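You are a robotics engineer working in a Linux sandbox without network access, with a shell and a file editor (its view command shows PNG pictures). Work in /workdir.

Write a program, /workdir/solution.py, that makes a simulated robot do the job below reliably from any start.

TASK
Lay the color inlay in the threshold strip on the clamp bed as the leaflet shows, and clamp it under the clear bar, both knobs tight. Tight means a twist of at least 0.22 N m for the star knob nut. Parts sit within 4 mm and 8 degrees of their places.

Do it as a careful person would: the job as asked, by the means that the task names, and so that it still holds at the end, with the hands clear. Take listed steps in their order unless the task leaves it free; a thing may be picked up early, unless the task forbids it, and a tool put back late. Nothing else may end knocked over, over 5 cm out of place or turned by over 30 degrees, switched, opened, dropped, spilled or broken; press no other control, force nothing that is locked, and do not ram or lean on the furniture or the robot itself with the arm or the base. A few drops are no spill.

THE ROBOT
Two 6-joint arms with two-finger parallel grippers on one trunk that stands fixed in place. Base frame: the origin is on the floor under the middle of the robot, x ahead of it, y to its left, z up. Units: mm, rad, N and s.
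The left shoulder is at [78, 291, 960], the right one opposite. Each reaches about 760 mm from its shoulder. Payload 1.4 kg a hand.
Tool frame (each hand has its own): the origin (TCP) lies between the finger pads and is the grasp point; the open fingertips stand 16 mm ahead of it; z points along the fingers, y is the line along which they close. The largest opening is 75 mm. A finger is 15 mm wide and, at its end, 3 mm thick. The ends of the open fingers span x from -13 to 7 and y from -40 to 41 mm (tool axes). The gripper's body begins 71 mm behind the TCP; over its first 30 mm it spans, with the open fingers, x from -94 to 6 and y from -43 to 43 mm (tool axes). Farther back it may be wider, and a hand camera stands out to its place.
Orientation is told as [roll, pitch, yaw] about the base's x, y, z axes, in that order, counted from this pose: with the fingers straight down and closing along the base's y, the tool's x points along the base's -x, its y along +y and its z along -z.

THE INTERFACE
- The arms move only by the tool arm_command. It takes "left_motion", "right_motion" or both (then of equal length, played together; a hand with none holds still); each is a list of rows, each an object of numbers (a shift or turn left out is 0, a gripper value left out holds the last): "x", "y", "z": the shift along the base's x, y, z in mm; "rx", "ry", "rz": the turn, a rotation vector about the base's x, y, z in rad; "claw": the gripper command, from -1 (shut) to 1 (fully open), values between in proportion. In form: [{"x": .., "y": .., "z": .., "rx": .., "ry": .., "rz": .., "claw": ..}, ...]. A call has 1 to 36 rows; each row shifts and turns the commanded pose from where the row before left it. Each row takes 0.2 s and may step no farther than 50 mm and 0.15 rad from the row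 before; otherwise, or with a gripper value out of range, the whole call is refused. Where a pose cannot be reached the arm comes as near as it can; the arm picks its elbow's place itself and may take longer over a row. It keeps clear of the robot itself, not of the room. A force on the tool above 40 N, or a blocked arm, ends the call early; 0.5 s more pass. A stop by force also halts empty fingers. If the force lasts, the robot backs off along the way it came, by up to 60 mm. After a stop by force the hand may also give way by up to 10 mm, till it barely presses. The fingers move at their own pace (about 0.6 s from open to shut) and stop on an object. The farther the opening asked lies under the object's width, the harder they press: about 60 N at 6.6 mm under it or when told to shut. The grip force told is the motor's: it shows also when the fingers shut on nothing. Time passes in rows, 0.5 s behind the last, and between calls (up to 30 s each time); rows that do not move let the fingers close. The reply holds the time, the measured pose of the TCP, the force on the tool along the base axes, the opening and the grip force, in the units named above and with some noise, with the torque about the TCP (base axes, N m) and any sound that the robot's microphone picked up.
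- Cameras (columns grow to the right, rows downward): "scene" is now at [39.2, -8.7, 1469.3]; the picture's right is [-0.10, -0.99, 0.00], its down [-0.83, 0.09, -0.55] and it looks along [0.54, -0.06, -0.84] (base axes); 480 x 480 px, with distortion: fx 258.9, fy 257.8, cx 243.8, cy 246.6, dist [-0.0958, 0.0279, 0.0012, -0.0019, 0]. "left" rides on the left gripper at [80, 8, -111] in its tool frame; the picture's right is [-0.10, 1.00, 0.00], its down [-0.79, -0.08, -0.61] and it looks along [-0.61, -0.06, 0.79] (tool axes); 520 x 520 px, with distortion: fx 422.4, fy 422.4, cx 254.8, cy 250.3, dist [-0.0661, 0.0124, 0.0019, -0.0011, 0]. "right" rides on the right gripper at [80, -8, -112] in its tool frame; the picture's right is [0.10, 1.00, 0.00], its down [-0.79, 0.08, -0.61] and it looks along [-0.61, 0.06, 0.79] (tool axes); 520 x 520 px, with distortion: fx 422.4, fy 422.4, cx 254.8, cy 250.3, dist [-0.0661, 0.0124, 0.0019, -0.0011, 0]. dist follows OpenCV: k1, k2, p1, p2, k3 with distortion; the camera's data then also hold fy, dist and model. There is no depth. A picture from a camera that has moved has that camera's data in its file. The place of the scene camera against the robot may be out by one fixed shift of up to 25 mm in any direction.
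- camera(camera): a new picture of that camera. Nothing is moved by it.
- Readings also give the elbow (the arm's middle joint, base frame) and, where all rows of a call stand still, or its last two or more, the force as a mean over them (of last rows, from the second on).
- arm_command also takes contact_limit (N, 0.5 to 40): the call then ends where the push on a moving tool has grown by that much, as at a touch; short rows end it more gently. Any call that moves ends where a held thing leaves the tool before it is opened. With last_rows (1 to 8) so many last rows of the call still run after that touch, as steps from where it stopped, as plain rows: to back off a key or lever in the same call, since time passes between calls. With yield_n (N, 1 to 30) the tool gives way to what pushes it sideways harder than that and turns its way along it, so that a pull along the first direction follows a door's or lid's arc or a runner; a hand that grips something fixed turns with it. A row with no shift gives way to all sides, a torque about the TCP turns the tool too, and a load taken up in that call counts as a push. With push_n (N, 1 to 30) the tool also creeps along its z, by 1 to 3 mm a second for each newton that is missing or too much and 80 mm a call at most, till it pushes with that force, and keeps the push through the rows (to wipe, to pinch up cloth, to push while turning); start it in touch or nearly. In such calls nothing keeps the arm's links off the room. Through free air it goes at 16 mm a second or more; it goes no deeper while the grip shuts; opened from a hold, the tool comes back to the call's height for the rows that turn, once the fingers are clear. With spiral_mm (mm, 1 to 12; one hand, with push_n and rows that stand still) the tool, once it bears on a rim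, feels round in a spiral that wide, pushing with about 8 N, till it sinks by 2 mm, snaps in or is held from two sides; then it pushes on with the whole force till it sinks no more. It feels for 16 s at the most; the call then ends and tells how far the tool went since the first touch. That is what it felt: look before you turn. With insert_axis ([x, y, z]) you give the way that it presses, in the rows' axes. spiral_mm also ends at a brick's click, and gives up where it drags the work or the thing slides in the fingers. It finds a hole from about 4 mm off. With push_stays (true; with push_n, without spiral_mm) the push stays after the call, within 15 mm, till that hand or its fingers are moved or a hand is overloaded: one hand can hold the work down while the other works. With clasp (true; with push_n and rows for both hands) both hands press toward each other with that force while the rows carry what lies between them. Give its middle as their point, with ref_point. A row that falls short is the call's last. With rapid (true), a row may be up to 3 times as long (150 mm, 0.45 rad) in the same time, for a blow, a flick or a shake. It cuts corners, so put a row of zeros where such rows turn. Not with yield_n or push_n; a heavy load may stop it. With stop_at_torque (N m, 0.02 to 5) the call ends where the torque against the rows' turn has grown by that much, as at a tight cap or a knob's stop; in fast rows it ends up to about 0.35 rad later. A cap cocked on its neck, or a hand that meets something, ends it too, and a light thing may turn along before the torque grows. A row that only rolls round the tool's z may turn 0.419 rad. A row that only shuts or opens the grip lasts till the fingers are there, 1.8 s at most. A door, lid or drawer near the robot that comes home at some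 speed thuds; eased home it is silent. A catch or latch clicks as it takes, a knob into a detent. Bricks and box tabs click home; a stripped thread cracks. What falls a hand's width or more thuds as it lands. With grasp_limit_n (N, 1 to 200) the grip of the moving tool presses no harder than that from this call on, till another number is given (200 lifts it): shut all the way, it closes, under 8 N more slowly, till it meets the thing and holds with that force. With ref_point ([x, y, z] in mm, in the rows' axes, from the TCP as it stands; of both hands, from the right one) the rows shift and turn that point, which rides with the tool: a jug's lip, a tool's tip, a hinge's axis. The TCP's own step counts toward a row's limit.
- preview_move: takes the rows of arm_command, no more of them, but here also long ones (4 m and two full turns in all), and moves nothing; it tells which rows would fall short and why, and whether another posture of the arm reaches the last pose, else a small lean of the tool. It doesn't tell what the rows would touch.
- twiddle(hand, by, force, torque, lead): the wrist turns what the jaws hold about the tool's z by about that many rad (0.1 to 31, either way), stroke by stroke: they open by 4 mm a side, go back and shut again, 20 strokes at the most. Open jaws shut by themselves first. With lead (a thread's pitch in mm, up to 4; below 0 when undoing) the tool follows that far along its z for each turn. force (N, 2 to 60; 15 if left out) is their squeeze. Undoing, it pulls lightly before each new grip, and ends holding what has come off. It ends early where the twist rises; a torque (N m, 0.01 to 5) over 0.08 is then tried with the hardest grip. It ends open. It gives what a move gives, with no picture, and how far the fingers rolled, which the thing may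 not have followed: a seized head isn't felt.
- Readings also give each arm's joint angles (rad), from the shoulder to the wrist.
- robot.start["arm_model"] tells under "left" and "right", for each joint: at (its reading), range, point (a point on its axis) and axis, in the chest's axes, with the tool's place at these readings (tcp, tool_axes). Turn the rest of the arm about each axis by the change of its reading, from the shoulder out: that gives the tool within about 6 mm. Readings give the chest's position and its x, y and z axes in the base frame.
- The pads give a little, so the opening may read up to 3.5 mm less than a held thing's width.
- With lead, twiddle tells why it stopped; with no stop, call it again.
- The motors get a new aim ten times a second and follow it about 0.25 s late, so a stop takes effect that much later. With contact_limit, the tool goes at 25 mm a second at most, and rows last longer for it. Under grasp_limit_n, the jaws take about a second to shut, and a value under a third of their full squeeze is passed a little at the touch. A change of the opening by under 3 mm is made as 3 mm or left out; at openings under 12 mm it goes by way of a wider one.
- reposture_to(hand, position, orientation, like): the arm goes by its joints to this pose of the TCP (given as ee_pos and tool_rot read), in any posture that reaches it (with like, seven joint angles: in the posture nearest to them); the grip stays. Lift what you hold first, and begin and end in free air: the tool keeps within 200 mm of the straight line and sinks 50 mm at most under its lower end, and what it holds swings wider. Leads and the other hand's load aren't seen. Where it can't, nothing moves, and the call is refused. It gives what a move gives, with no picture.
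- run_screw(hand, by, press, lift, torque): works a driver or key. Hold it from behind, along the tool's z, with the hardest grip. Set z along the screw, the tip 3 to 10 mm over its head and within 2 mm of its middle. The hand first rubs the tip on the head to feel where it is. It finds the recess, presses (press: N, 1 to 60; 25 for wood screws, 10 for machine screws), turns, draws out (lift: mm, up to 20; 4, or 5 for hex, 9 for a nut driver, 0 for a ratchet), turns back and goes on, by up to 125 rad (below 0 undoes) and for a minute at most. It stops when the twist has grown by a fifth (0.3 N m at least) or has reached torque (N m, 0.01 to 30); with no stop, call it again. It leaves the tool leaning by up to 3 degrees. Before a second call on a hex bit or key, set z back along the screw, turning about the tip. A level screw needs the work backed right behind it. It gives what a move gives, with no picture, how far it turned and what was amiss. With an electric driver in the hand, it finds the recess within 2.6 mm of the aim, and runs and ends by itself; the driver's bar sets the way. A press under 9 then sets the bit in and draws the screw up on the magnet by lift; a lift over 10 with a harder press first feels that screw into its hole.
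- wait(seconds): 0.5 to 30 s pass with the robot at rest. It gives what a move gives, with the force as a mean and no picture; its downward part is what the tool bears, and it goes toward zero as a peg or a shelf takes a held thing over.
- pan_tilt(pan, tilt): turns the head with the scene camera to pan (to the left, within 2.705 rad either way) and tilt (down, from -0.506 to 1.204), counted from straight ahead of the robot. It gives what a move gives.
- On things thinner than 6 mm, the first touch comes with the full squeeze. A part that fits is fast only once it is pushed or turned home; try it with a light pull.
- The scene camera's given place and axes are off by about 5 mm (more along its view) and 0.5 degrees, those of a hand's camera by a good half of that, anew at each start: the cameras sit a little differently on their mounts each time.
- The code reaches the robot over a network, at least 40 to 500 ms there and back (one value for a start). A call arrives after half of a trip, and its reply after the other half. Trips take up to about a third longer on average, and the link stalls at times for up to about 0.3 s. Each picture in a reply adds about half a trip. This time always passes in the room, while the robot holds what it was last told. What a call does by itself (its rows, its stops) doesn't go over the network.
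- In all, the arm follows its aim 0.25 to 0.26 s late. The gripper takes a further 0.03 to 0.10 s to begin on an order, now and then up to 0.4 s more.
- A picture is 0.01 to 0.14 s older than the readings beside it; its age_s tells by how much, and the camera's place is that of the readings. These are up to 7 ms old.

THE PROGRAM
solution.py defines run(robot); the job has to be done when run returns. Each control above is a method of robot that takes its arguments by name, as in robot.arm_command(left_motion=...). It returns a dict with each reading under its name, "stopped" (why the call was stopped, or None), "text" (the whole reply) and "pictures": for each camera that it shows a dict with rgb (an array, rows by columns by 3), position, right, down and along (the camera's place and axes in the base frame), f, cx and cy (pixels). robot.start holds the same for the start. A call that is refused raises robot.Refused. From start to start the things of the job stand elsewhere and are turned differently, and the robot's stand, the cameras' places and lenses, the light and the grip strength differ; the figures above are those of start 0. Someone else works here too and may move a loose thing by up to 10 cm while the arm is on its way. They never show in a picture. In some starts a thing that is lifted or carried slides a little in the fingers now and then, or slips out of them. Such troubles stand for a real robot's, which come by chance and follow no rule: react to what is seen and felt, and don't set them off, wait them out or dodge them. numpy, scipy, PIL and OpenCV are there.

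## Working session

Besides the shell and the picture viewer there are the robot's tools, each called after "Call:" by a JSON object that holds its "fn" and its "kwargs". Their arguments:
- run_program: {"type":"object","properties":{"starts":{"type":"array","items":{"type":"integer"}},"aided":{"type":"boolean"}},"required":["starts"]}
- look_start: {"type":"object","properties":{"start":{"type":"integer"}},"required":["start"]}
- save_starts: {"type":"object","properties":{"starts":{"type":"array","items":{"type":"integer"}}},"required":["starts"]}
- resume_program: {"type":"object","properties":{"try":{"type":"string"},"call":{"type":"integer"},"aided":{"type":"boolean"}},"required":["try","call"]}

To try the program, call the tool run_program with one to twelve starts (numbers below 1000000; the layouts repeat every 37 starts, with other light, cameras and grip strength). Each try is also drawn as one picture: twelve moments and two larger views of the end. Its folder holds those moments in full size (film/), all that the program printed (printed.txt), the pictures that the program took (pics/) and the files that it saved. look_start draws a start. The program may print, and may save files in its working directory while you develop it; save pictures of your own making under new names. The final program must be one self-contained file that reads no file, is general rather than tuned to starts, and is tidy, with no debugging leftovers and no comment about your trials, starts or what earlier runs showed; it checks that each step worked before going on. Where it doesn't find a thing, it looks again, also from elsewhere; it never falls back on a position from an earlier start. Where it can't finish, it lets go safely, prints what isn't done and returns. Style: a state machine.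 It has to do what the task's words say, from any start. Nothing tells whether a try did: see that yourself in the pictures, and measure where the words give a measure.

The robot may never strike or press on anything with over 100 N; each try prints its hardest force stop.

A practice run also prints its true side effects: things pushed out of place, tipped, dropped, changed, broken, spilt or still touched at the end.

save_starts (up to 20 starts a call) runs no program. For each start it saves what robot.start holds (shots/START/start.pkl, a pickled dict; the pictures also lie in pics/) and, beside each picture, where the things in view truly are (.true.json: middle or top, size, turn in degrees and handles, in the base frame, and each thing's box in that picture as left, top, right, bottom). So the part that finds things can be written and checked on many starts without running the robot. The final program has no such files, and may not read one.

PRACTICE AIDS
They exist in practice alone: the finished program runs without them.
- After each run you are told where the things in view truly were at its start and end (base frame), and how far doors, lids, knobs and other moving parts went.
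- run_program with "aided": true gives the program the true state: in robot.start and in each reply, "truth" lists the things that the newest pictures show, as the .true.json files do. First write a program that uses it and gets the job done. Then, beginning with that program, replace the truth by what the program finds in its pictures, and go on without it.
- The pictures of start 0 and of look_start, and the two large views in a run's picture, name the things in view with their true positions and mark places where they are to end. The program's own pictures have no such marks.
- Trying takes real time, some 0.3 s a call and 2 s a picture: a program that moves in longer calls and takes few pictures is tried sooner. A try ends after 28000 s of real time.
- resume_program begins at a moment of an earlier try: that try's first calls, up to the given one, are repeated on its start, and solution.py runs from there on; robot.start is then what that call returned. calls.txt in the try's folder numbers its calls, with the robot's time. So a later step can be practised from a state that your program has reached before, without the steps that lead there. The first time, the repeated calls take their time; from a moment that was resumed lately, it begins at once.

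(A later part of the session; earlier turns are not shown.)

Call:
{"fn": "run_program", "kwargs": {"starts": [0,2,4,6,7,8,9,10,12,13,14,16]}}

```text
start 0: the program ran to its end; ended at 1692 s after 763 calls; force stops 0; side effects: none; picture: runs/037_start0/film.png
truly, at the start (base frame, mm): grooved threshold strip middle [418.0, -133.0, 758.0], turned 84.0 degrees; blue inlay piece middle [563.0, 237.0, 758.0], turned 37.0 degrees; blue inlay piece middle [561.0, -391.0, 758.0], turned -163.0 degrees; brown inlay piece middle [637.0, -390.0, 758.0], turned -166.0 degrees; brown inlay piece middle [374.0, -341.0, 750.0], turned 48.0 degrees; green inlay piece middle [467.0, -441.0, 758.0], turned 116.0 degrees; green inlay piece middle [408.0, 228.0, 758.0], turned -170.0 degrees; pink inlay piece middle [644.0, 197.0, 758.0], turned -41.0 degrees; pink inlay piece middle [418.0, 326.0, 758.0], turned 1.0 degrees; black inlay piece middle [481.0, 302.0, 758.0], turned -128.0 degrees; black inlay piece middle [498.0, -344.0, 758.0], turned -97.0 degrees; clear pressure bar middle [721.0, -102.0, 755.0], turned 106.0 degrees; star knob nut middle [433.0, 172.0, 763.0], turned -160.0 degrees; star knob nut middle [601.0, -285.0, 763.0], turned -172.0 degrees; inlay parts board middle [547.0, -70.0, 746.0], turned -90.0 degrees; inlay clamp bed middle [567.0, -70.0, 782.0], turned -90.0 degrees
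truly, at the end (base frame, mm): grooved threshold strip middle [566.0, -69.0, 778.0], turned 90.0 degrees; blue inlay piece middle [567.0, -56.0, 787.0], turned 90.0 degrees; blue inlay piece middle [567.0, -82.0, 787.0], turned -90.0 degrees; brown inlay piece middle [566.0, -107.0, 787.0], turned -91.0 degrees; brown inlay piece middle [566.0, -32.0, 787.0], turned 90.0 degrees; green inlay piece middle [567.0, -131.0, 787.0], turned -90.0 degrees; green inlay piece middle [566.0, -8.0, 787.0], turned 90.0 degrees; pink inlay piece middle [566.0, 16.0, 787.0], turned -90.0 degrees; pink inlay piece middle [566.0, -154.0, 787.0], turned 90.0 degrees; black inlay piece middle [567.0, 36.0, 787.0], turned 90.0 degrees; black inlay piece middle [566.0, -175.0, 787.0], turned -90.0 degrees; clear pressure bar middle [544.0, -72.0, 798.0], turned 99.0 degrees; star knob nut middle [433.0, 172.0, 763.0], turned -158.0 degrees; star knob nut middle [601.0, -285.0, 763.0], turned -172.0 degrees
Not done: laying a bar, laying a knob, laying a knob, tightening the knobs (no grip on the bar is in reach).

start 2: the program ran to its end; ended at 2521 s after 1136 calls; force stops 0; side effects: none; picture: runs/037_start2/film.png
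truly, at the start (base frame, mm): grooved threshold strip middle [412.0, 105.0, 758.0], turned -96.0 degrees; blue inlay piece middle [351.0, 319.0, 758.0], turned -73.0 degrees; blue inlay piece middle [608.0, -272.0, 758.0], turned -97.0 degrees; brown inlay piece middle [579.0, -188.0, 758.0], turned -12.0 degrees; brown inlay piece middle [497.0, -355.0, 758.0], turned 19.0 degrees; green inlay piece middle [557.0, -331.0, 758.0], turned 53.0 degrees; green inlay piece middle [466.0, 402.0, 758.0], turned 37.0 degrees; pink inlay piece middle [544.0, 420.0, 758.0], turned 175.0 degrees; pink inlay piece middle [543.0, 356.0, 758.0], turned -110.0 degrees; black inlay piece middle [377.0, 415.0, 758.0], turned -156.0 degrees; black inlay piece middle [334.0, -199.0, 754.0], turned 102.0 degrees; clear pressure bar middle [710.0, -48.0, 746.0], turned -90.0 degrees; star knob nut middle [422.0, 287.0, 763.0], turned -52.0 degrees; star knob nut middle [509.0, -200.0, 763.0], turned -18.0 degrees; inlay clamp bed middle [517.0, 30.0, 782.0], turned -90.0 degrees; inlay parts board middle [497.0, 30.0, 746.0], turned -90.0 degrees
truly, at the end (base frame, mm): grooved threshold strip middle [516.0, 30.0, 778.0], turned -90.0 degrees; blue inlay piece middle [516.0, 43.0, 787.0], turned -90.0 degrees; blue inlay piece middle [516.0, 19.0, 787.0], turned 90.0 degrees; brown inlay piece middle [516.0, 68.0, 787.0], turned 88.0 degrees; brown inlay piece middle [516.0, -4.0, 787.0], turned -90.0 degrees; green inlay piece middle [516.0, -28.0, 787.0], turned -90.0 degrees; green inlay piece middle [516.0, 92.0, 787.0], turned 90.0 degrees; pink inlay piece middle [516.0, -55.0, 787.0], turned -90.0 degrees; pink inlay piece middle [516.0, 115.0, 787.0], turned -90.0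 degrees; black inlay piece middle [517.0, 136.0, 787.0], turned 90.0 degrees; black inlay piece middle [516.0, -75.0, 787.0], turned -90.0 degrees; clear pressure bar middle [518.0, 31.0, 799.0], turned 90.0 degrees; star knob nut middle [517.0, 183.0, 817.0], turned 141.0 degrees; star knob nut middle [516.0, -121.0, 817.0], turned -57.0 degrees; folded crew t-shirt middle [521.0, -759.0, 769.0], turned -89.0 degrees
The inlay is laid and clamped.

start 4: the program ran to its end; ended at 3952 s after 1861 calls; force stops 0; side effects: il bar is still touched; picture: runs/037_start4/film.png
truly, at the start (base frame, mm): grooved threshold strip middle [258.0, -49.0, 758.0], turned 96.0 degrees; blue inlay piece middle [252.0, 296.0, 758.0], turned 8.0 degrees; blue inlay piece middle [358.0, -499.0, 746.0], turned -15.0 degrees; brown inlay piece middle [425.0, -305.0, 758.0], turned 155.0 degrees; brown inlay piece middle [503.0, -394.0, 758.0], turned 75.0 degrees; green inlay piece middle [263.0, -491.0, 750.0], turned 44.0 degrees; green inlay piece middle [442.0, 234.0, 758.0], turned -112.0 degrees; pink inlay piece middle [466.0, 305.0, 758.0], turned 112.0 degrees; pink inlay piece middle [327.0, 169.0, 758.0], turned -36.0 degrees; black inlay piece middle [386.0, 326.0, 758.0], turned -52.0 degrees; black inlay piece middle [322.0, -363.0, 758.0], turned 138.0 degrees; clear pressure bar middle [578.0, 71.0, 755.0], turned 72.0 degrees; star knob nut middle [412.0, 173.0, 763.0], turned -76.0 degrees; star knob nut middle [413.0, -391.0, 763.0], turned -113.0 degrees; inlay clamp bed middle [417.0, -70.0, 782.0], turned -90.0 degrees; inlay parts board middle [397.0, -70.0, 746.0], turned -90.0 degrees
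truly, at the end (base frame, mm): grooved threshold strip middle [420.0, -69.0, 778.0], turned 90.0 degrees; blue inlay piece middle [419.0, -59.0, 787.0], turned -92.0 degrees; blue inlay piece middle [420.0, -84.0, 787.0], turned 90.0 degrees; brown inlay piece middle [420.0, -32.0, 787.0], turned 89.0 degrees; brown inlay piece middle [419.0, -107.0, 787.0], turned -90.0 degrees; green inlay piece middle [420.0, -130.0, 787.0], turned -90.0 degrees; green inlay piece middle [419.0, -8.0, 787.0], turned 90.0 degrees; pink inlay piece middle [420.0, -154.0, 787.0], turned 90.0 degrees; pink inlay piece middle [420.0, 16.0, 787.0], turned -90.0 degrees; black inlay piece middle [420.0, 36.0, 787.0], turned 90.0 degrees; black inlay piece middle [419.0, -174.0, 787.0], turned -90.0 degrees; clear pressure bar middle [221.0, -49.0, 832.0], turned -162.0 degrees; star knob nut middle [414.0, 173.0, 763.0], turned -76.0 degrees; star knob nut middle [415.0, -391.0, 763.0], turned -113.0 degrees; towel middle [583.0, 455.0, 763.0], its own corners [[664.0, 477.0, 761.0], [506.0, 523.0, 745.0], [493.0, 442.0, 745.0], [663.0, 393.0, 779.0]], 23% lying open; towel tub middle [582.0, 458.0, 770.0], turned -90.0 degrees
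Not done: laying a bar, laying a knob, laying a knob, tightening the knobs (a bar cannot be found).

start 6: the program ran to its end; ended at 2627 s after 1265 calls; force stops 0; side effects: none; picture: runs/037_start6/film.png
truly, at the start (base frame, mm): grooved threshold strip middle [452.0, 30.0, 758.0], turned -90.0 degrees; blue inlay piece middle [430.0, 375.0, 758.0], turned -132.0 degrees; blue inlay piece middle [401.0, -427.0, 746.0], turned 162.0 degrees; brown inlay piece middle [401.0, -356.0, 758.0], turned -15.0 degrees; brown inlay piece middle [460.0, -197.0, 758.0], turned 125.0 degrees; green inlay piece middle [654.0, -247.0, 758.0], turned 117.0 degrees; green inlay piece middle [572.0, 364.0, 758.0], turned -101.0 degrees; pink inlay piece middle [389.0, 313.0, 758.0], turned -48.0 degrees; pink inlay piece middle [631.0, 401.0, 758.0], turned 31.0 degrees; black inlay piece middle [505.0, 448.0, 755.0], turned 33.0 degrees; black inlay piece middle [471.0, -271.0, 758.0], turned -119.0 degrees; clear pressure bar middle [685.0, -4.0, 758.0], turned -95.0 degrees; star knob nut middle [646.0, 335.0, 763.0], turned -101.0 degrees; star knob nut middle [474.0, -420.0, 751.0], turned -8.0 degrees
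truly, at the end (base frame, mm): grooved threshold strip middle [566.0, 31.0, 778.0], turned -90.0 degrees; blue inlay piece middle [566.0, 45.0, 787.0], turned -91.0 degrees; blue inlay piece middle [567.0, 21.0, 787.0], turned -91.0 degrees; brown inlay piece middle [566.0, -7.0, 787.0], turned -92.0 degrees; brown inlay piece middle [567.0, 69.0, 787.0], turned 90.0 degrees; green inlay piece middle [567.0, -31.0, 787.0], turned -90.0 degrees; green inlay piece middle [566.0, 92.0, 787.0], turned 90.0 degrees; pink inlay piece middle [566.0, 116.0, 787.0], turned 90.0 degrees; pink inlay piece middle [567.0, -54.0, 787.0], turned -90.0 degrees; black inlay piece middle [567.0, 136.0, 787.0], turned 90.0 degrees; black inlay piece middle [566.0, -75.0, 787.0], turned -90.0 degrees; clear pressure bar middle [567.0, 31.0, 799.0], turned -90.0 degrees; star knob nut middle [567.0, 182.0, 817.0], turned 126.0 degrees; star knob nut middle [567.0, -122.0, 817.0], turned -63.0 degrees
The inlay is laid and clamped.

start 7: the program ran to its end; ended at 2455 s after 1197 calls; force stops 0; side effects: none; picture: runs/037_start7/film.png
truly, at the start (base frame, mm): grooved threshold strip middle [402.0, -93.0, 758.0], turned -90.0 degrees; blue inlay piece middle [562.0, 280.0, 758.0], turned -82.0 degrees; blue inlay piece middle [580.0, -313.0, 758.0], turned -89.0 degrees; brown inlay piece middle [375.0, -295.0, 752.0], turned -105.0 degrees; brown inlay piece middle [545.0, -248.0, 758.0], turned 173.0 degrees; green inlay piece middle [403.0, -352.0, 758.0], turned 98.0 degrees; green inlay piece middle [472.0, 206.0, 758.0], turned 55.0 degrees; pink inlay piece middle [419.0, 371.0, 758.0], turned -177.0 degrees; pink inlay piece middle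 [472.0, 269.0, 758.0], turned 112.0 degrees; black inlay piece middle [567.0, 390.0, 753.0], turned -4.0 degrees; black inlay piece middle [649.0, -291.0, 758.0], turned -127.0 degrees; clear pressure bar middle [729.0, -85.0, 754.0], turned -77.0 degrees; star knob nut middle [617.0, 303.0, 763.0], turned -93.0 degrees; star knob nut middle [579.0, -389.0, 763.0], turned 59.0 degrees; inlay parts board middle [547.0, -20.0, 746.0], turned -90.0 degrees; inlay clamp bed middle [567.0, -20.0, 782.0], turned -90.0 degrees
truly, at the end (base frame, mm): grooved threshold strip middle [566.0, -19.0, 778.0], turned -90.0 degrees; blue inlay piece middle [566.0, -7.0, 787.0], turned 90.0 degrees; blue inlay piece middle [565.0, -33.0, 787.0], turned 90.0 degrees; brown inlay piece middle [565.0, -57.0, 787.0], turned -90.0 degrees; brown inlay piece middle [566.0, 18.0, 787.0], turned 88.0 degrees; green inlay piece middle [565.0, -80.0, 787.0], turned -90.0 degrees; green inlay piece middle [566.0, 42.0, 787.0], turned 90.0 degrees; pink inlay piece middle [565.0, -104.0, 787.0], turned 90.0 degrees; pink inlay piece middle [566.0, 66.0, 787.0], turned -90.0 degrees; black inlay piece middle [567.0, 86.0, 787.0], turned 90.0 degrees; black inlay piece middle [565.0, -124.0, 787.0], turned -90.0 degrees; clear pressure bar middle [567.0, -20.0, 799.0], turned -90.0 degrees; star knob nut middle [567.0, 132.0, 817.0], turned 112.0 degrees; star knob nut middle [565.0, -172.0, 817.0], turned -6.0 degrees
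The inlay is laid and clamped.

start 8: the program ran to its end; ended at 2151 s after 1025 calls; force stops 0; side effects: none; picture: runs/037_start8/film.png
truly, at the start (base frame, mm): grooved threshold strip middle [352.0, -20.0, 758.0], turned -90.0 degrees; blue inlay piece middle [337.0, 210.0, 758.0], turned -80.0 degrees; blue inlay piece middle [576.0, -235.0, 758.0], turned -79.0 degrees; brown inlay piece middle [306.0, -367.0, 758.0], turned 86.0 degrees; brown inlay piece middle [464.0, -446.0, 746.0], turned 26.0 degrees; green inlay piece middle [285.0, -222.0, 755.0], turned 130.0 degrees; green inlay piece middle [434.0, 210.0, 758.0], turned -137.0 degrees; pink inlay piece middle [555.0, 213.0, 758.0], turned 21.0 degrees; pink inlay piece middle [325.0, 315.0, 758.0], turned 124.0 degrees; black inlay piece middle [351.0, 392.0, 753.0], turned 168.0 degrees; black inlay piece middle [322.0, -450.0, 746.0], turned 75.0 degrees; clear pressure bar middle [635.0, -136.0, 746.0], turned -91.0 degrees; star knob nut middle [478.0, 320.0, 763.0], turned 137.0 degrees; star knob nut middle [278.0, -295.0, 752.0], turned 136.0 degrees; inlay clamp bed middle [467.0, -20.0, 782.0], turned -90.0 degrees; inlay parts board middle [447.0, -20.0, 746.0], turned -90.0 degrees
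truly, at the end (base frame, mm): grooved threshold strip middle [467.0, -20.0, 778.0], turned -90.0 degrees; blue inlay piece middle [467.0, -6.0, 787.0], turned -90.0 degrees; blue inlay piece middle [467.0, -32.0, 787.0], turned 89.0 degrees; brown inlay piece middle [467.0, 18.0, 787.0], turned 90.0 degrees; brown inlay piece middle [467.0, -58.0, 787.0], turned -90.0 degrees; green inlay piece middle [467.0, -81.0, 787.0], turned -90.0 degrees; green inlay piece middle [467.0, 42.0, 787.0], turned 90.0 degrees; pink inlay piece middle [467.0, 65.0, 787.0], turned -90.0 degrees; pink inlay piece middle [467.0, -105.0, 787.0], turned 90.0 degrees; black inlay piece middle [467.0, 86.0, 787.0], turned 90.0 degrees; black inlay piece middle [466.0, -125.0, 787.0], turned -90.0 degrees; clear pressure bar middle [468.0, -20.0, 799.0], turned -90.0 degrees; star knob nut middle [468.0, 133.0, 817.0], turned 21.0 degrees; star knob nut middle [467.0, -171.0, 817.0], turned -138.0 degrees; folded crew t-shirt middle [471.0, -809.0, 769.0], turned -89.0 degrees
The inlay is laid and clamped.

start 9: the program ran to its end; ended at 877 s after 435 calls; force stops 0; side effects: none; picture: runs/037_start9/film.png
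truly, at the start (base frame, mm): grooved threshold strip middle [432.0, -58.0, 758.0], turned -80.0 degrees; blue inlay piece middle [574.0, 330.0, 758.0], turned -115.0 degrees; blue inlay piece middle [543.0, -324.0, 758.0], turned 3.0 degrees; brown inlay piece middle [612.0, -340.0, 758.0], turned 84.0 degrees; brown inlay piece middle [372.0, -395.0, 751.0], turned 107.0 degrees; green inlay piece middle [473.0, -398.0, 758.0], turned 121.0 degrees; green inlay piece middle [431.0, 317.0, 758.0], turned 180.0 degrees; pink inlay piece middle [445.0, 392.0, 754.0], turned 29.0 degrees; pink inlay piece middle [660.0, 315.0, 758.0], turned -128.0 degrees; black inlay piece middle [619.0, 243.0, 758.0], turned -127.0 degrees; black inlay piece middle [437.0, -312.0, 758.0], turned -86.0 degrees; clear pressure bar middle [703.0, -180.0, 758.0], turned -104.0 degrees; star knob nut middle [438.0, 243.0, 763.0], turned -67.0 degrees; star knob nut middle [448.0, -249.0, 763.0], turned 6.0 degrees; inlay parts board middle [547.0, -20.0, 746.0], turned -90.0 degrees; inlay clamp bed middle [567.0, -20.0, 782.0], turned -90.0 degrees
truly, at the end (base frame, mm): grooved threshold strip middle [566.0, -20.0, 778.0], turned -90.0 degrees; blue inlay piece middle [574.0, 330.0, 758.0], turned -115.0 degrees; blue inlay piece middle [543.0, -324.0, 758.0], turned 3.0 degrees; brown inlay piece middle [567.0, 18.0, 787.0], turned 90.0 degrees; brown inlay piece middle [372.0, -395.0, 751.0], turned 107.0 degrees; green inlay piece middle [567.0, -81.0, 789.0], turned -90.0 degrees; green inlay piece middle [566.0, 41.0, 787.0], turned 90.0 degrees; pink inlay piece middle [567.0, -105.0, 787.0], turned -90.0 degrees; pink inlay piece middle [566.0, 65.0, 787.0], turned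 -90.0 degrees; black inlay piece middle [567.0, 85.0, 787.0], turned 90.0 degrees; black inlay piece middle [566.0, -125.0, 787.0], turned -90.0 degrees; clear pressure bar middle [705.0, -180.0, 758.0], turned -104.0 degrees; star knob nut middle [438.0, 243.0, 763.0], turned -67.0 degrees; star knob nut middle [448.0, -249.0, 763.0], turned 6.0 degrees
Not done: laying a brown piece, laying a brown piece, laying a blue piece, laying a blue piece, laying a bar, laying a knob, laying a knob, tightening the knobs (the right arm does not reach there).

start 10: the program ran to its end; ended at 2775 s after 1353 calls; force stops 0; side effects: none; picture: runs/037_start10/film.png
truly, at the start (base frame, mm): grooved threshold strip middle [452.0, -20.0, 758.0], turned -90.0 degrees; blue inlay piece middle [381.0, -411.0, 752.0], turned 38.0 degrees; brown inlay piece middle [416.0, -292.0, 758.0], turned 12.0 degrees; brown inlay piece middle [563.0, -347.0, 758.0], turned -117.0 degrees; green inlay piece middle [425.0, -220.0, 758.0], turned 163.0 degrees; green inlay piece middle [604.0, 277.0, 758.0], turned -134.0 degrees; pink inlay piece middle [491.0, 348.0, 758.0], turned -49.0 degrees; pink inlay piece middle [429.0, 324.0, 758.0], turned -101.0 degrees; black inlay piece middle [426.0, 210.0, 758.0], turned -118.0 degrees; black inlay piece middle [521.0, -445.0, 746.0], turned -170.0 degrees; clear pressure bar middle [726.0, -6.0, 755.0], turned 105.0 degrees; star knob nut middle [601.0, 205.0, 763.0], turned -102.0 degrees; star knob nut middle [568.0, -265.0, 763.0], turned 110.0 degrees; inlay parts board middle [547.0, -20.0, 746.0], turned -90.0 degrees; inlay clamp bed middle [567.0, -20.0, 782.0], turned -90.0 degrees
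truly, at the end (base frame, mm): grooved threshold strip middle [565.0, -20.0, 778.0], turned -90.0 degrees; blue inlay piece middle [565.0, -9.0, 787.0], turned -90.0 degrees; blue inlay piece middle [565.0, -33.0, 787.0], turned -90.0 degrees; brown inlay piece middle [565.0, 18.0, 787.0], turned 90.0 degrees; brown inlay piece middle [565.0, -56.0, 787.0], turned -90.0 degrees; green inlay piece middle [565.0, -81.0, 787.0], turned -90.0 degrees; green inlay piece middle [565.0, 42.0, 787.0], turned 90.0 degrees; pink inlay piece middle [565.0, -104.0, 787.0], turned -90.0 degrees; pink inlay piece middle [565.0, 65.0, 787.0], turned 90.0 degrees; black inlay piece middle [566.0, 86.0, 787.0], turned 90.0 degrees; black inlay piece middle [565.0, -125.0, 787.0], turned -90.0 degrees; clear pressure bar middle [566.0, -21.0, 799.0], turned 90.0 degrees; star knob nut middle [567.0, 132.0, 817.0], turned -174.0 degrees; star knob nut middle [565.0, -172.0, 817.0], turned -73.0 degrees
The inlay is laid and clamped.

start 12: the program ran to its end; ended at 2735 s after 1166 calls; force stops 0; side effects: none; picture: runs/037_start12/film.png
truly, at the start (base frame, mm): grooved threshold strip middle [452.0, -70.0, 758.0], turned -90.0 degrees; blue inlay piece middle [420.0, 288.0, 758.0], turned -120.0 degrees; blue inlay piece middle [395.0, -277.0, 758.0], turned -142.0 degrees; brown inlay piece middle [432.0, -485.0, 746.0], turned -59.0 degrees; brown inlay piece middle [512.0, -371.0, 758.0], turned -25.0 degrees; green inlay piece middle [517.0, -293.0, 758.0], turned 71.0 degrees; green inlay piece middle [540.0, 286.0, 758.0], turned 97.0 degrees; pink inlay piece middle [438.0, 159.0, 758.0], turned 71.0 degrees; pink inlay piece middle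 [504.0, 156.0, 758.0], turned -117.0 degrees; black inlay piece middle [488.0, 327.0, 758.0], turned -171.0 degrees; black inlay piece middle [589.0, -303.0, 758.0], turned -38.0 degrees; clear pressure bar middle [710.0, -232.0, 757.0], turned 70.0 degrees; star knob nut middle [462.0, 219.0, 763.0], turned -180.0 degrees; star knob nut middle [521.0, -432.0, 763.0], turned 133.0 degrees; inlay parts board middle [547.0, -70.0, 746.0], turned -90.0 degrees; inlay clamp bed middle [567.0, -70.0, 782.0], turned -90.0 degrees
truly, at the end (base frame, mm): grooved threshold strip middle [548.0, -64.0, 778.0], turned -98.0 degrees; blue inlay piece middle [546.0, -75.0, 787.0], turned 81.0 degrees; blue inlay piece middle [549.0, -49.0, 787.0], turned 82.0 degrees; brown inlay piece middle [543.0, -100.0, 787.0], turned -99.0 degrees; brown inlay piece middle [553.0, -26.0, 787.0], turned 82.0 degrees; green inlay piece middle [540.0, -124.0, 787.0], turned -98.0 degrees; green inlay piece middle [556.0, -3.0, 787.0], turned 82.0 degrees; pink inlay piece middle [559.0, 21.0, 787.0], turned -98.0 degrees; pink inlay piece middle [536.0, -148.0, 787.0], turned -98.0 degrees; black inlay piece middle [562.0, 41.0, 787.0], turned 82.0 degrees; black inlay piece middle [533.0, -168.0, 787.0], turned -98.0 degrees; clear pressure bar middle [548.0, -64.0, 799.0], turned 82.0 degrees; star knob nut middle [568.0, 87.0, 817.0], turned -46.0 degrees; star knob nut middle [527.0, -214.0, 817.0], turned -12.0 degrees
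Not done: laying a knob, tightening the knobs (the knob is not where it was).

start 13: the program ran to its end; ended at 2050 s after 927 calls; force stops 0; side effects: none; picture: runs/037_start13/film.png
truly, at the start (base frame, mm): grooved threshold strip middle [311.0, -104.0, 758.0], turned 89.0 degrees; blue inlay piece middle [406.0, 168.0, 758.0], turned -62.0 degrees; blue inlay piece middle [278.0, -499.0, 753.0], turned 113.0 degrees; brown inlay piece middle [573.0, -415.0, 758.0], turned 138.0 degrees; brown inlay piece middle [534.0, -353.0, 758.0], turned -100.0 degrees; green inlay piece middle [303.0, -361.0, 758.0], turned 134.0 degrees; pink inlay piece middle [493.0, 185.0, 758.0], turned -26.0 degrees; pink inlay piece middle [299.0, 250.0, 758.0], turned 106.0 degrees; black inlay piece middle [407.0, 105.0, 758.0], turned -173.0 degrees; black inlay piece middle [600.0, -328.0, 758.0], turned -47.0 degrees; clear pressure bar middle [597.0, -110.0, 758.0], turned -94.0 degrees; star knob nut middle [404.0, 253.0, 763.0], turned 124.0 degrees; star knob nut middle [330.0, -562.0, 751.0], turned -26.0 degrees; inlay clamp bed middle [467.0, -120.0, 782.0], turned -90.0 degrees; inlay parts board middle [447.0, -120.0, 746.0], turned -90.0 degrees
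truly, at the end (base frame, mm): grooved threshold strip middle [469.0, -119.0, 778.0], turned 90.0 degrees; blue inlay piece middle [469.0, -106.0, 787.0], turned 89.0 degrees; blue inlay piece middle [469.0, -131.0, 787.0], turned -91.0 degrees; brown inlay piece middle [468.0, -157.0, 787.0], turned -90.0 degrees; brown inlay piece middle [469.0, -81.0, 787.0], turned 90.0 degrees; green inlay piece middle [469.0, -180.0, 787.0], turned -90.0 degrees; green inlay piece middle [468.0, -58.0, 787.0], turned 90.0 degrees; pink inlay piece middle [468.0, -34.0, 787.0], turned -90.0 degrees; pink inlay piece middle [469.0, -204.0, 787.0], turned -90.0 degrees; black inlay piece middle [469.0, -13.0, 787.0], turned 90.0 degrees; black inlay piece middle [469.0, -224.0, 787.0], turned -90.0 degrees; clear pressure bar middle [469.0, -119.0, 799.0], turned -90.0 degrees; star knob nut middle [468.0, 33.0, 817.0], turned -83.0 degrees; star knob nut middle [468.0, -271.0, 817.0], turned -138.0 degrees
The inlay is laid and clamped.

start 14: the program ran to its end; ended at 1438 s after 713 calls; force stops 0; side effects: none; picture: runs/037_start14/film.png
truly, at the start (base frame, mm): grooved threshold strip middle [295.0, 23.0, 758.0], turned -85.0 degrees; blue inlay piece middle [337.0, 210.0, 758.0], turned -80.0 degrees; blue inlay piece middle [417.0, -409.0, 758.0], turned 131.0 degrees; brown inlay piece middle [370.0, -333.0, 758.0], turned -25.0 degrees; brown inlay piece middle [502.0, -356.0, 758.0], turned 56.0 degrees; green inlay piece middle [348.0, -434.0, 746.0], turned 106.0 degrees; pink inlay piece middle [410.0, 224.0, 758.0], turned -143.0 degrees; pink inlay piece middle [352.0, 331.0, 758.0], turned -155.0 degrees; black inlay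 piece middle [401.0, 393.0, 752.0], turned 178.0 degrees; black inlay piece middle [585.0, -306.0, 758.0], turned -88.0 degrees; clear pressure bar middle [612.0, -22.0, 755.0], turned 85.0 degrees; star knob nut middle [524.0, 217.0, 763.0], turned 46.0 degrees; star knob nut middle [310.0, -303.0, 763.0], turned -98.0 degrees; inlay clamp bed middle [467.0, -20.0, 782.0], turned -90.0 degrees; inlay parts board middle [447.0, -20.0, 746.0], turned -90.0 degrees
truly, at the end (base frame, mm): grooved threshold strip middle [466.0, -20.0, 778.0], turned -90.0 degrees; blue inlay piece middle [467.0, -8.0, 787.0], turned -90.0 degrees; blue inlay piece middle [466.0, -32.0, 787.0], turned -90.0 degrees; brown inlay piece middle [467.0, 18.0, 787.0], turned 90.0 degrees; brown inlay piece middle [467.0, -57.0, 787.0], turned -90.0 degrees; green inlay piece middle [467.0, -81.0, 787.0], turned -90.0 degrees; green inlay piece middle [466.0, 41.0, 787.0], turned 90.0 degrees; pink inlay piece middle [467.0, 65.0, 787.0], turned 90.0 degrees; pink inlay piece middle [467.0, -104.0, 787.0], turned 90.0 degrees; black inlay piece middle [467.0, 85.0, 787.0], turned 90.0 degrees; black inlay piece middle [467.0, -126.0, 787.0], turned -90.0 degrees; clear pressure bar middle [405.0, 13.0, 768.0], turned 90.0 degrees; star knob nut middle [524.0, 217.0, 763.0], turned 46.0 degrees; star knob nut middle [310.0, -303.0, 763.0], turned -98.0 degrees; folded crew t-shirt middle [471.0, -809.0, 769.0], turned -89.0 degrees; folded crew t-shirt middle [488.0, -804.0, 749.0], turned -91.0 degrees
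Not done: laying a bar, laying a knob, laying a knob, tightening the knobs (no grip on the bar is in reach).

start 16: the program ran to its end; ended at 1457 s after 641 calls; force stops 0; side effects: none; picture: runs/037_start16/film.png
truly, at the start (base frame, mm): grooved threshold strip middle [430.0, -68.0, 758.0], turned 110.0 degrees; blue inlay piece middle [650.0, 255.0, 758.0], turned 48.0 degrees; blue inlay piece middle [441.0, -413.0, 758.0], turned -71.0 degrees; brown inlay piece middle [649.0, -359.0, 758.0], turned -116.0 degrees; brown inlay piece middle [473.0, -527.0, 746.0], turned 9.0 degrees; green inlay piece middle [575.0, -384.0, 758.0], turned -66.0 degrees; green inlay piece middle [649.0, 183.0, 758.0], turned 103.0 degrees; pink inlay piece middle [580.0, 343.0, 746.0], turned -71.0 degrees; pink inlay piece middle [499.0, 213.0, 758.0], turned -53.0 degrees; black inlay piece middle [551.0, 282.0, 758.0], turned 101.0 degrees; black inlay piece middle [499.0, -361.0, 758.0], turned 59.0 degrees; clear pressure bar middle [667.0, -70.0, 758.0], turned -90.0 degrees; star knob nut middle [402.0, 287.0, 763.0], turned 53.0 degrees; star knob nut middle [536.0, -452.0, 763.0], turned 135.0 degrees
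truly, at the end (base frame, mm): grooved threshold strip middle [566.0, -70.0, 778.0], turned -90.0 degrees; blue inlay piece middle [566.0, -60.0, 787.0], turned 90.0 degrees; blue inlay piece middle [566.0, -84.0, 787.0], turned -90.0 degrees; brown inlay piece middle [566.0, -32.0, 787.0], turned 89.0 degrees; brown inlay piece middle [566.0, -108.0, 787.0], turned -90.0 degrees; green inlay piece middle [567.0, -131.0, 787.0], turned -90.0 degrees; green inlay piece middle [566.0, -8.0, 787.0], turned 90.0 degrees; pink inlay piece middle [567.0, -154.0, 787.0], turned -90.0 degrees; pink inlay piece middle [567.0, 15.0, 787.0], turned 90.0 degrees; black inlay piece middle [567.0, 36.0, 787.0], turned 90.0 degrees; black inlay piece middle [566.0, -175.0, 787.0], turned -90.0 degrees; clear pressure bar middle [566.0, -71.0, 799.0], turned -90.0 degrees; star knob nut middle [567.0, 82.0, 823.0], turned 31.0 degrees; star knob nut middle [536.0, -452.0, 763.0], turned 135.0 degrees
Not done: laying a knob, laying a knob, tightening the knobs (the left arm does not reach there).
```

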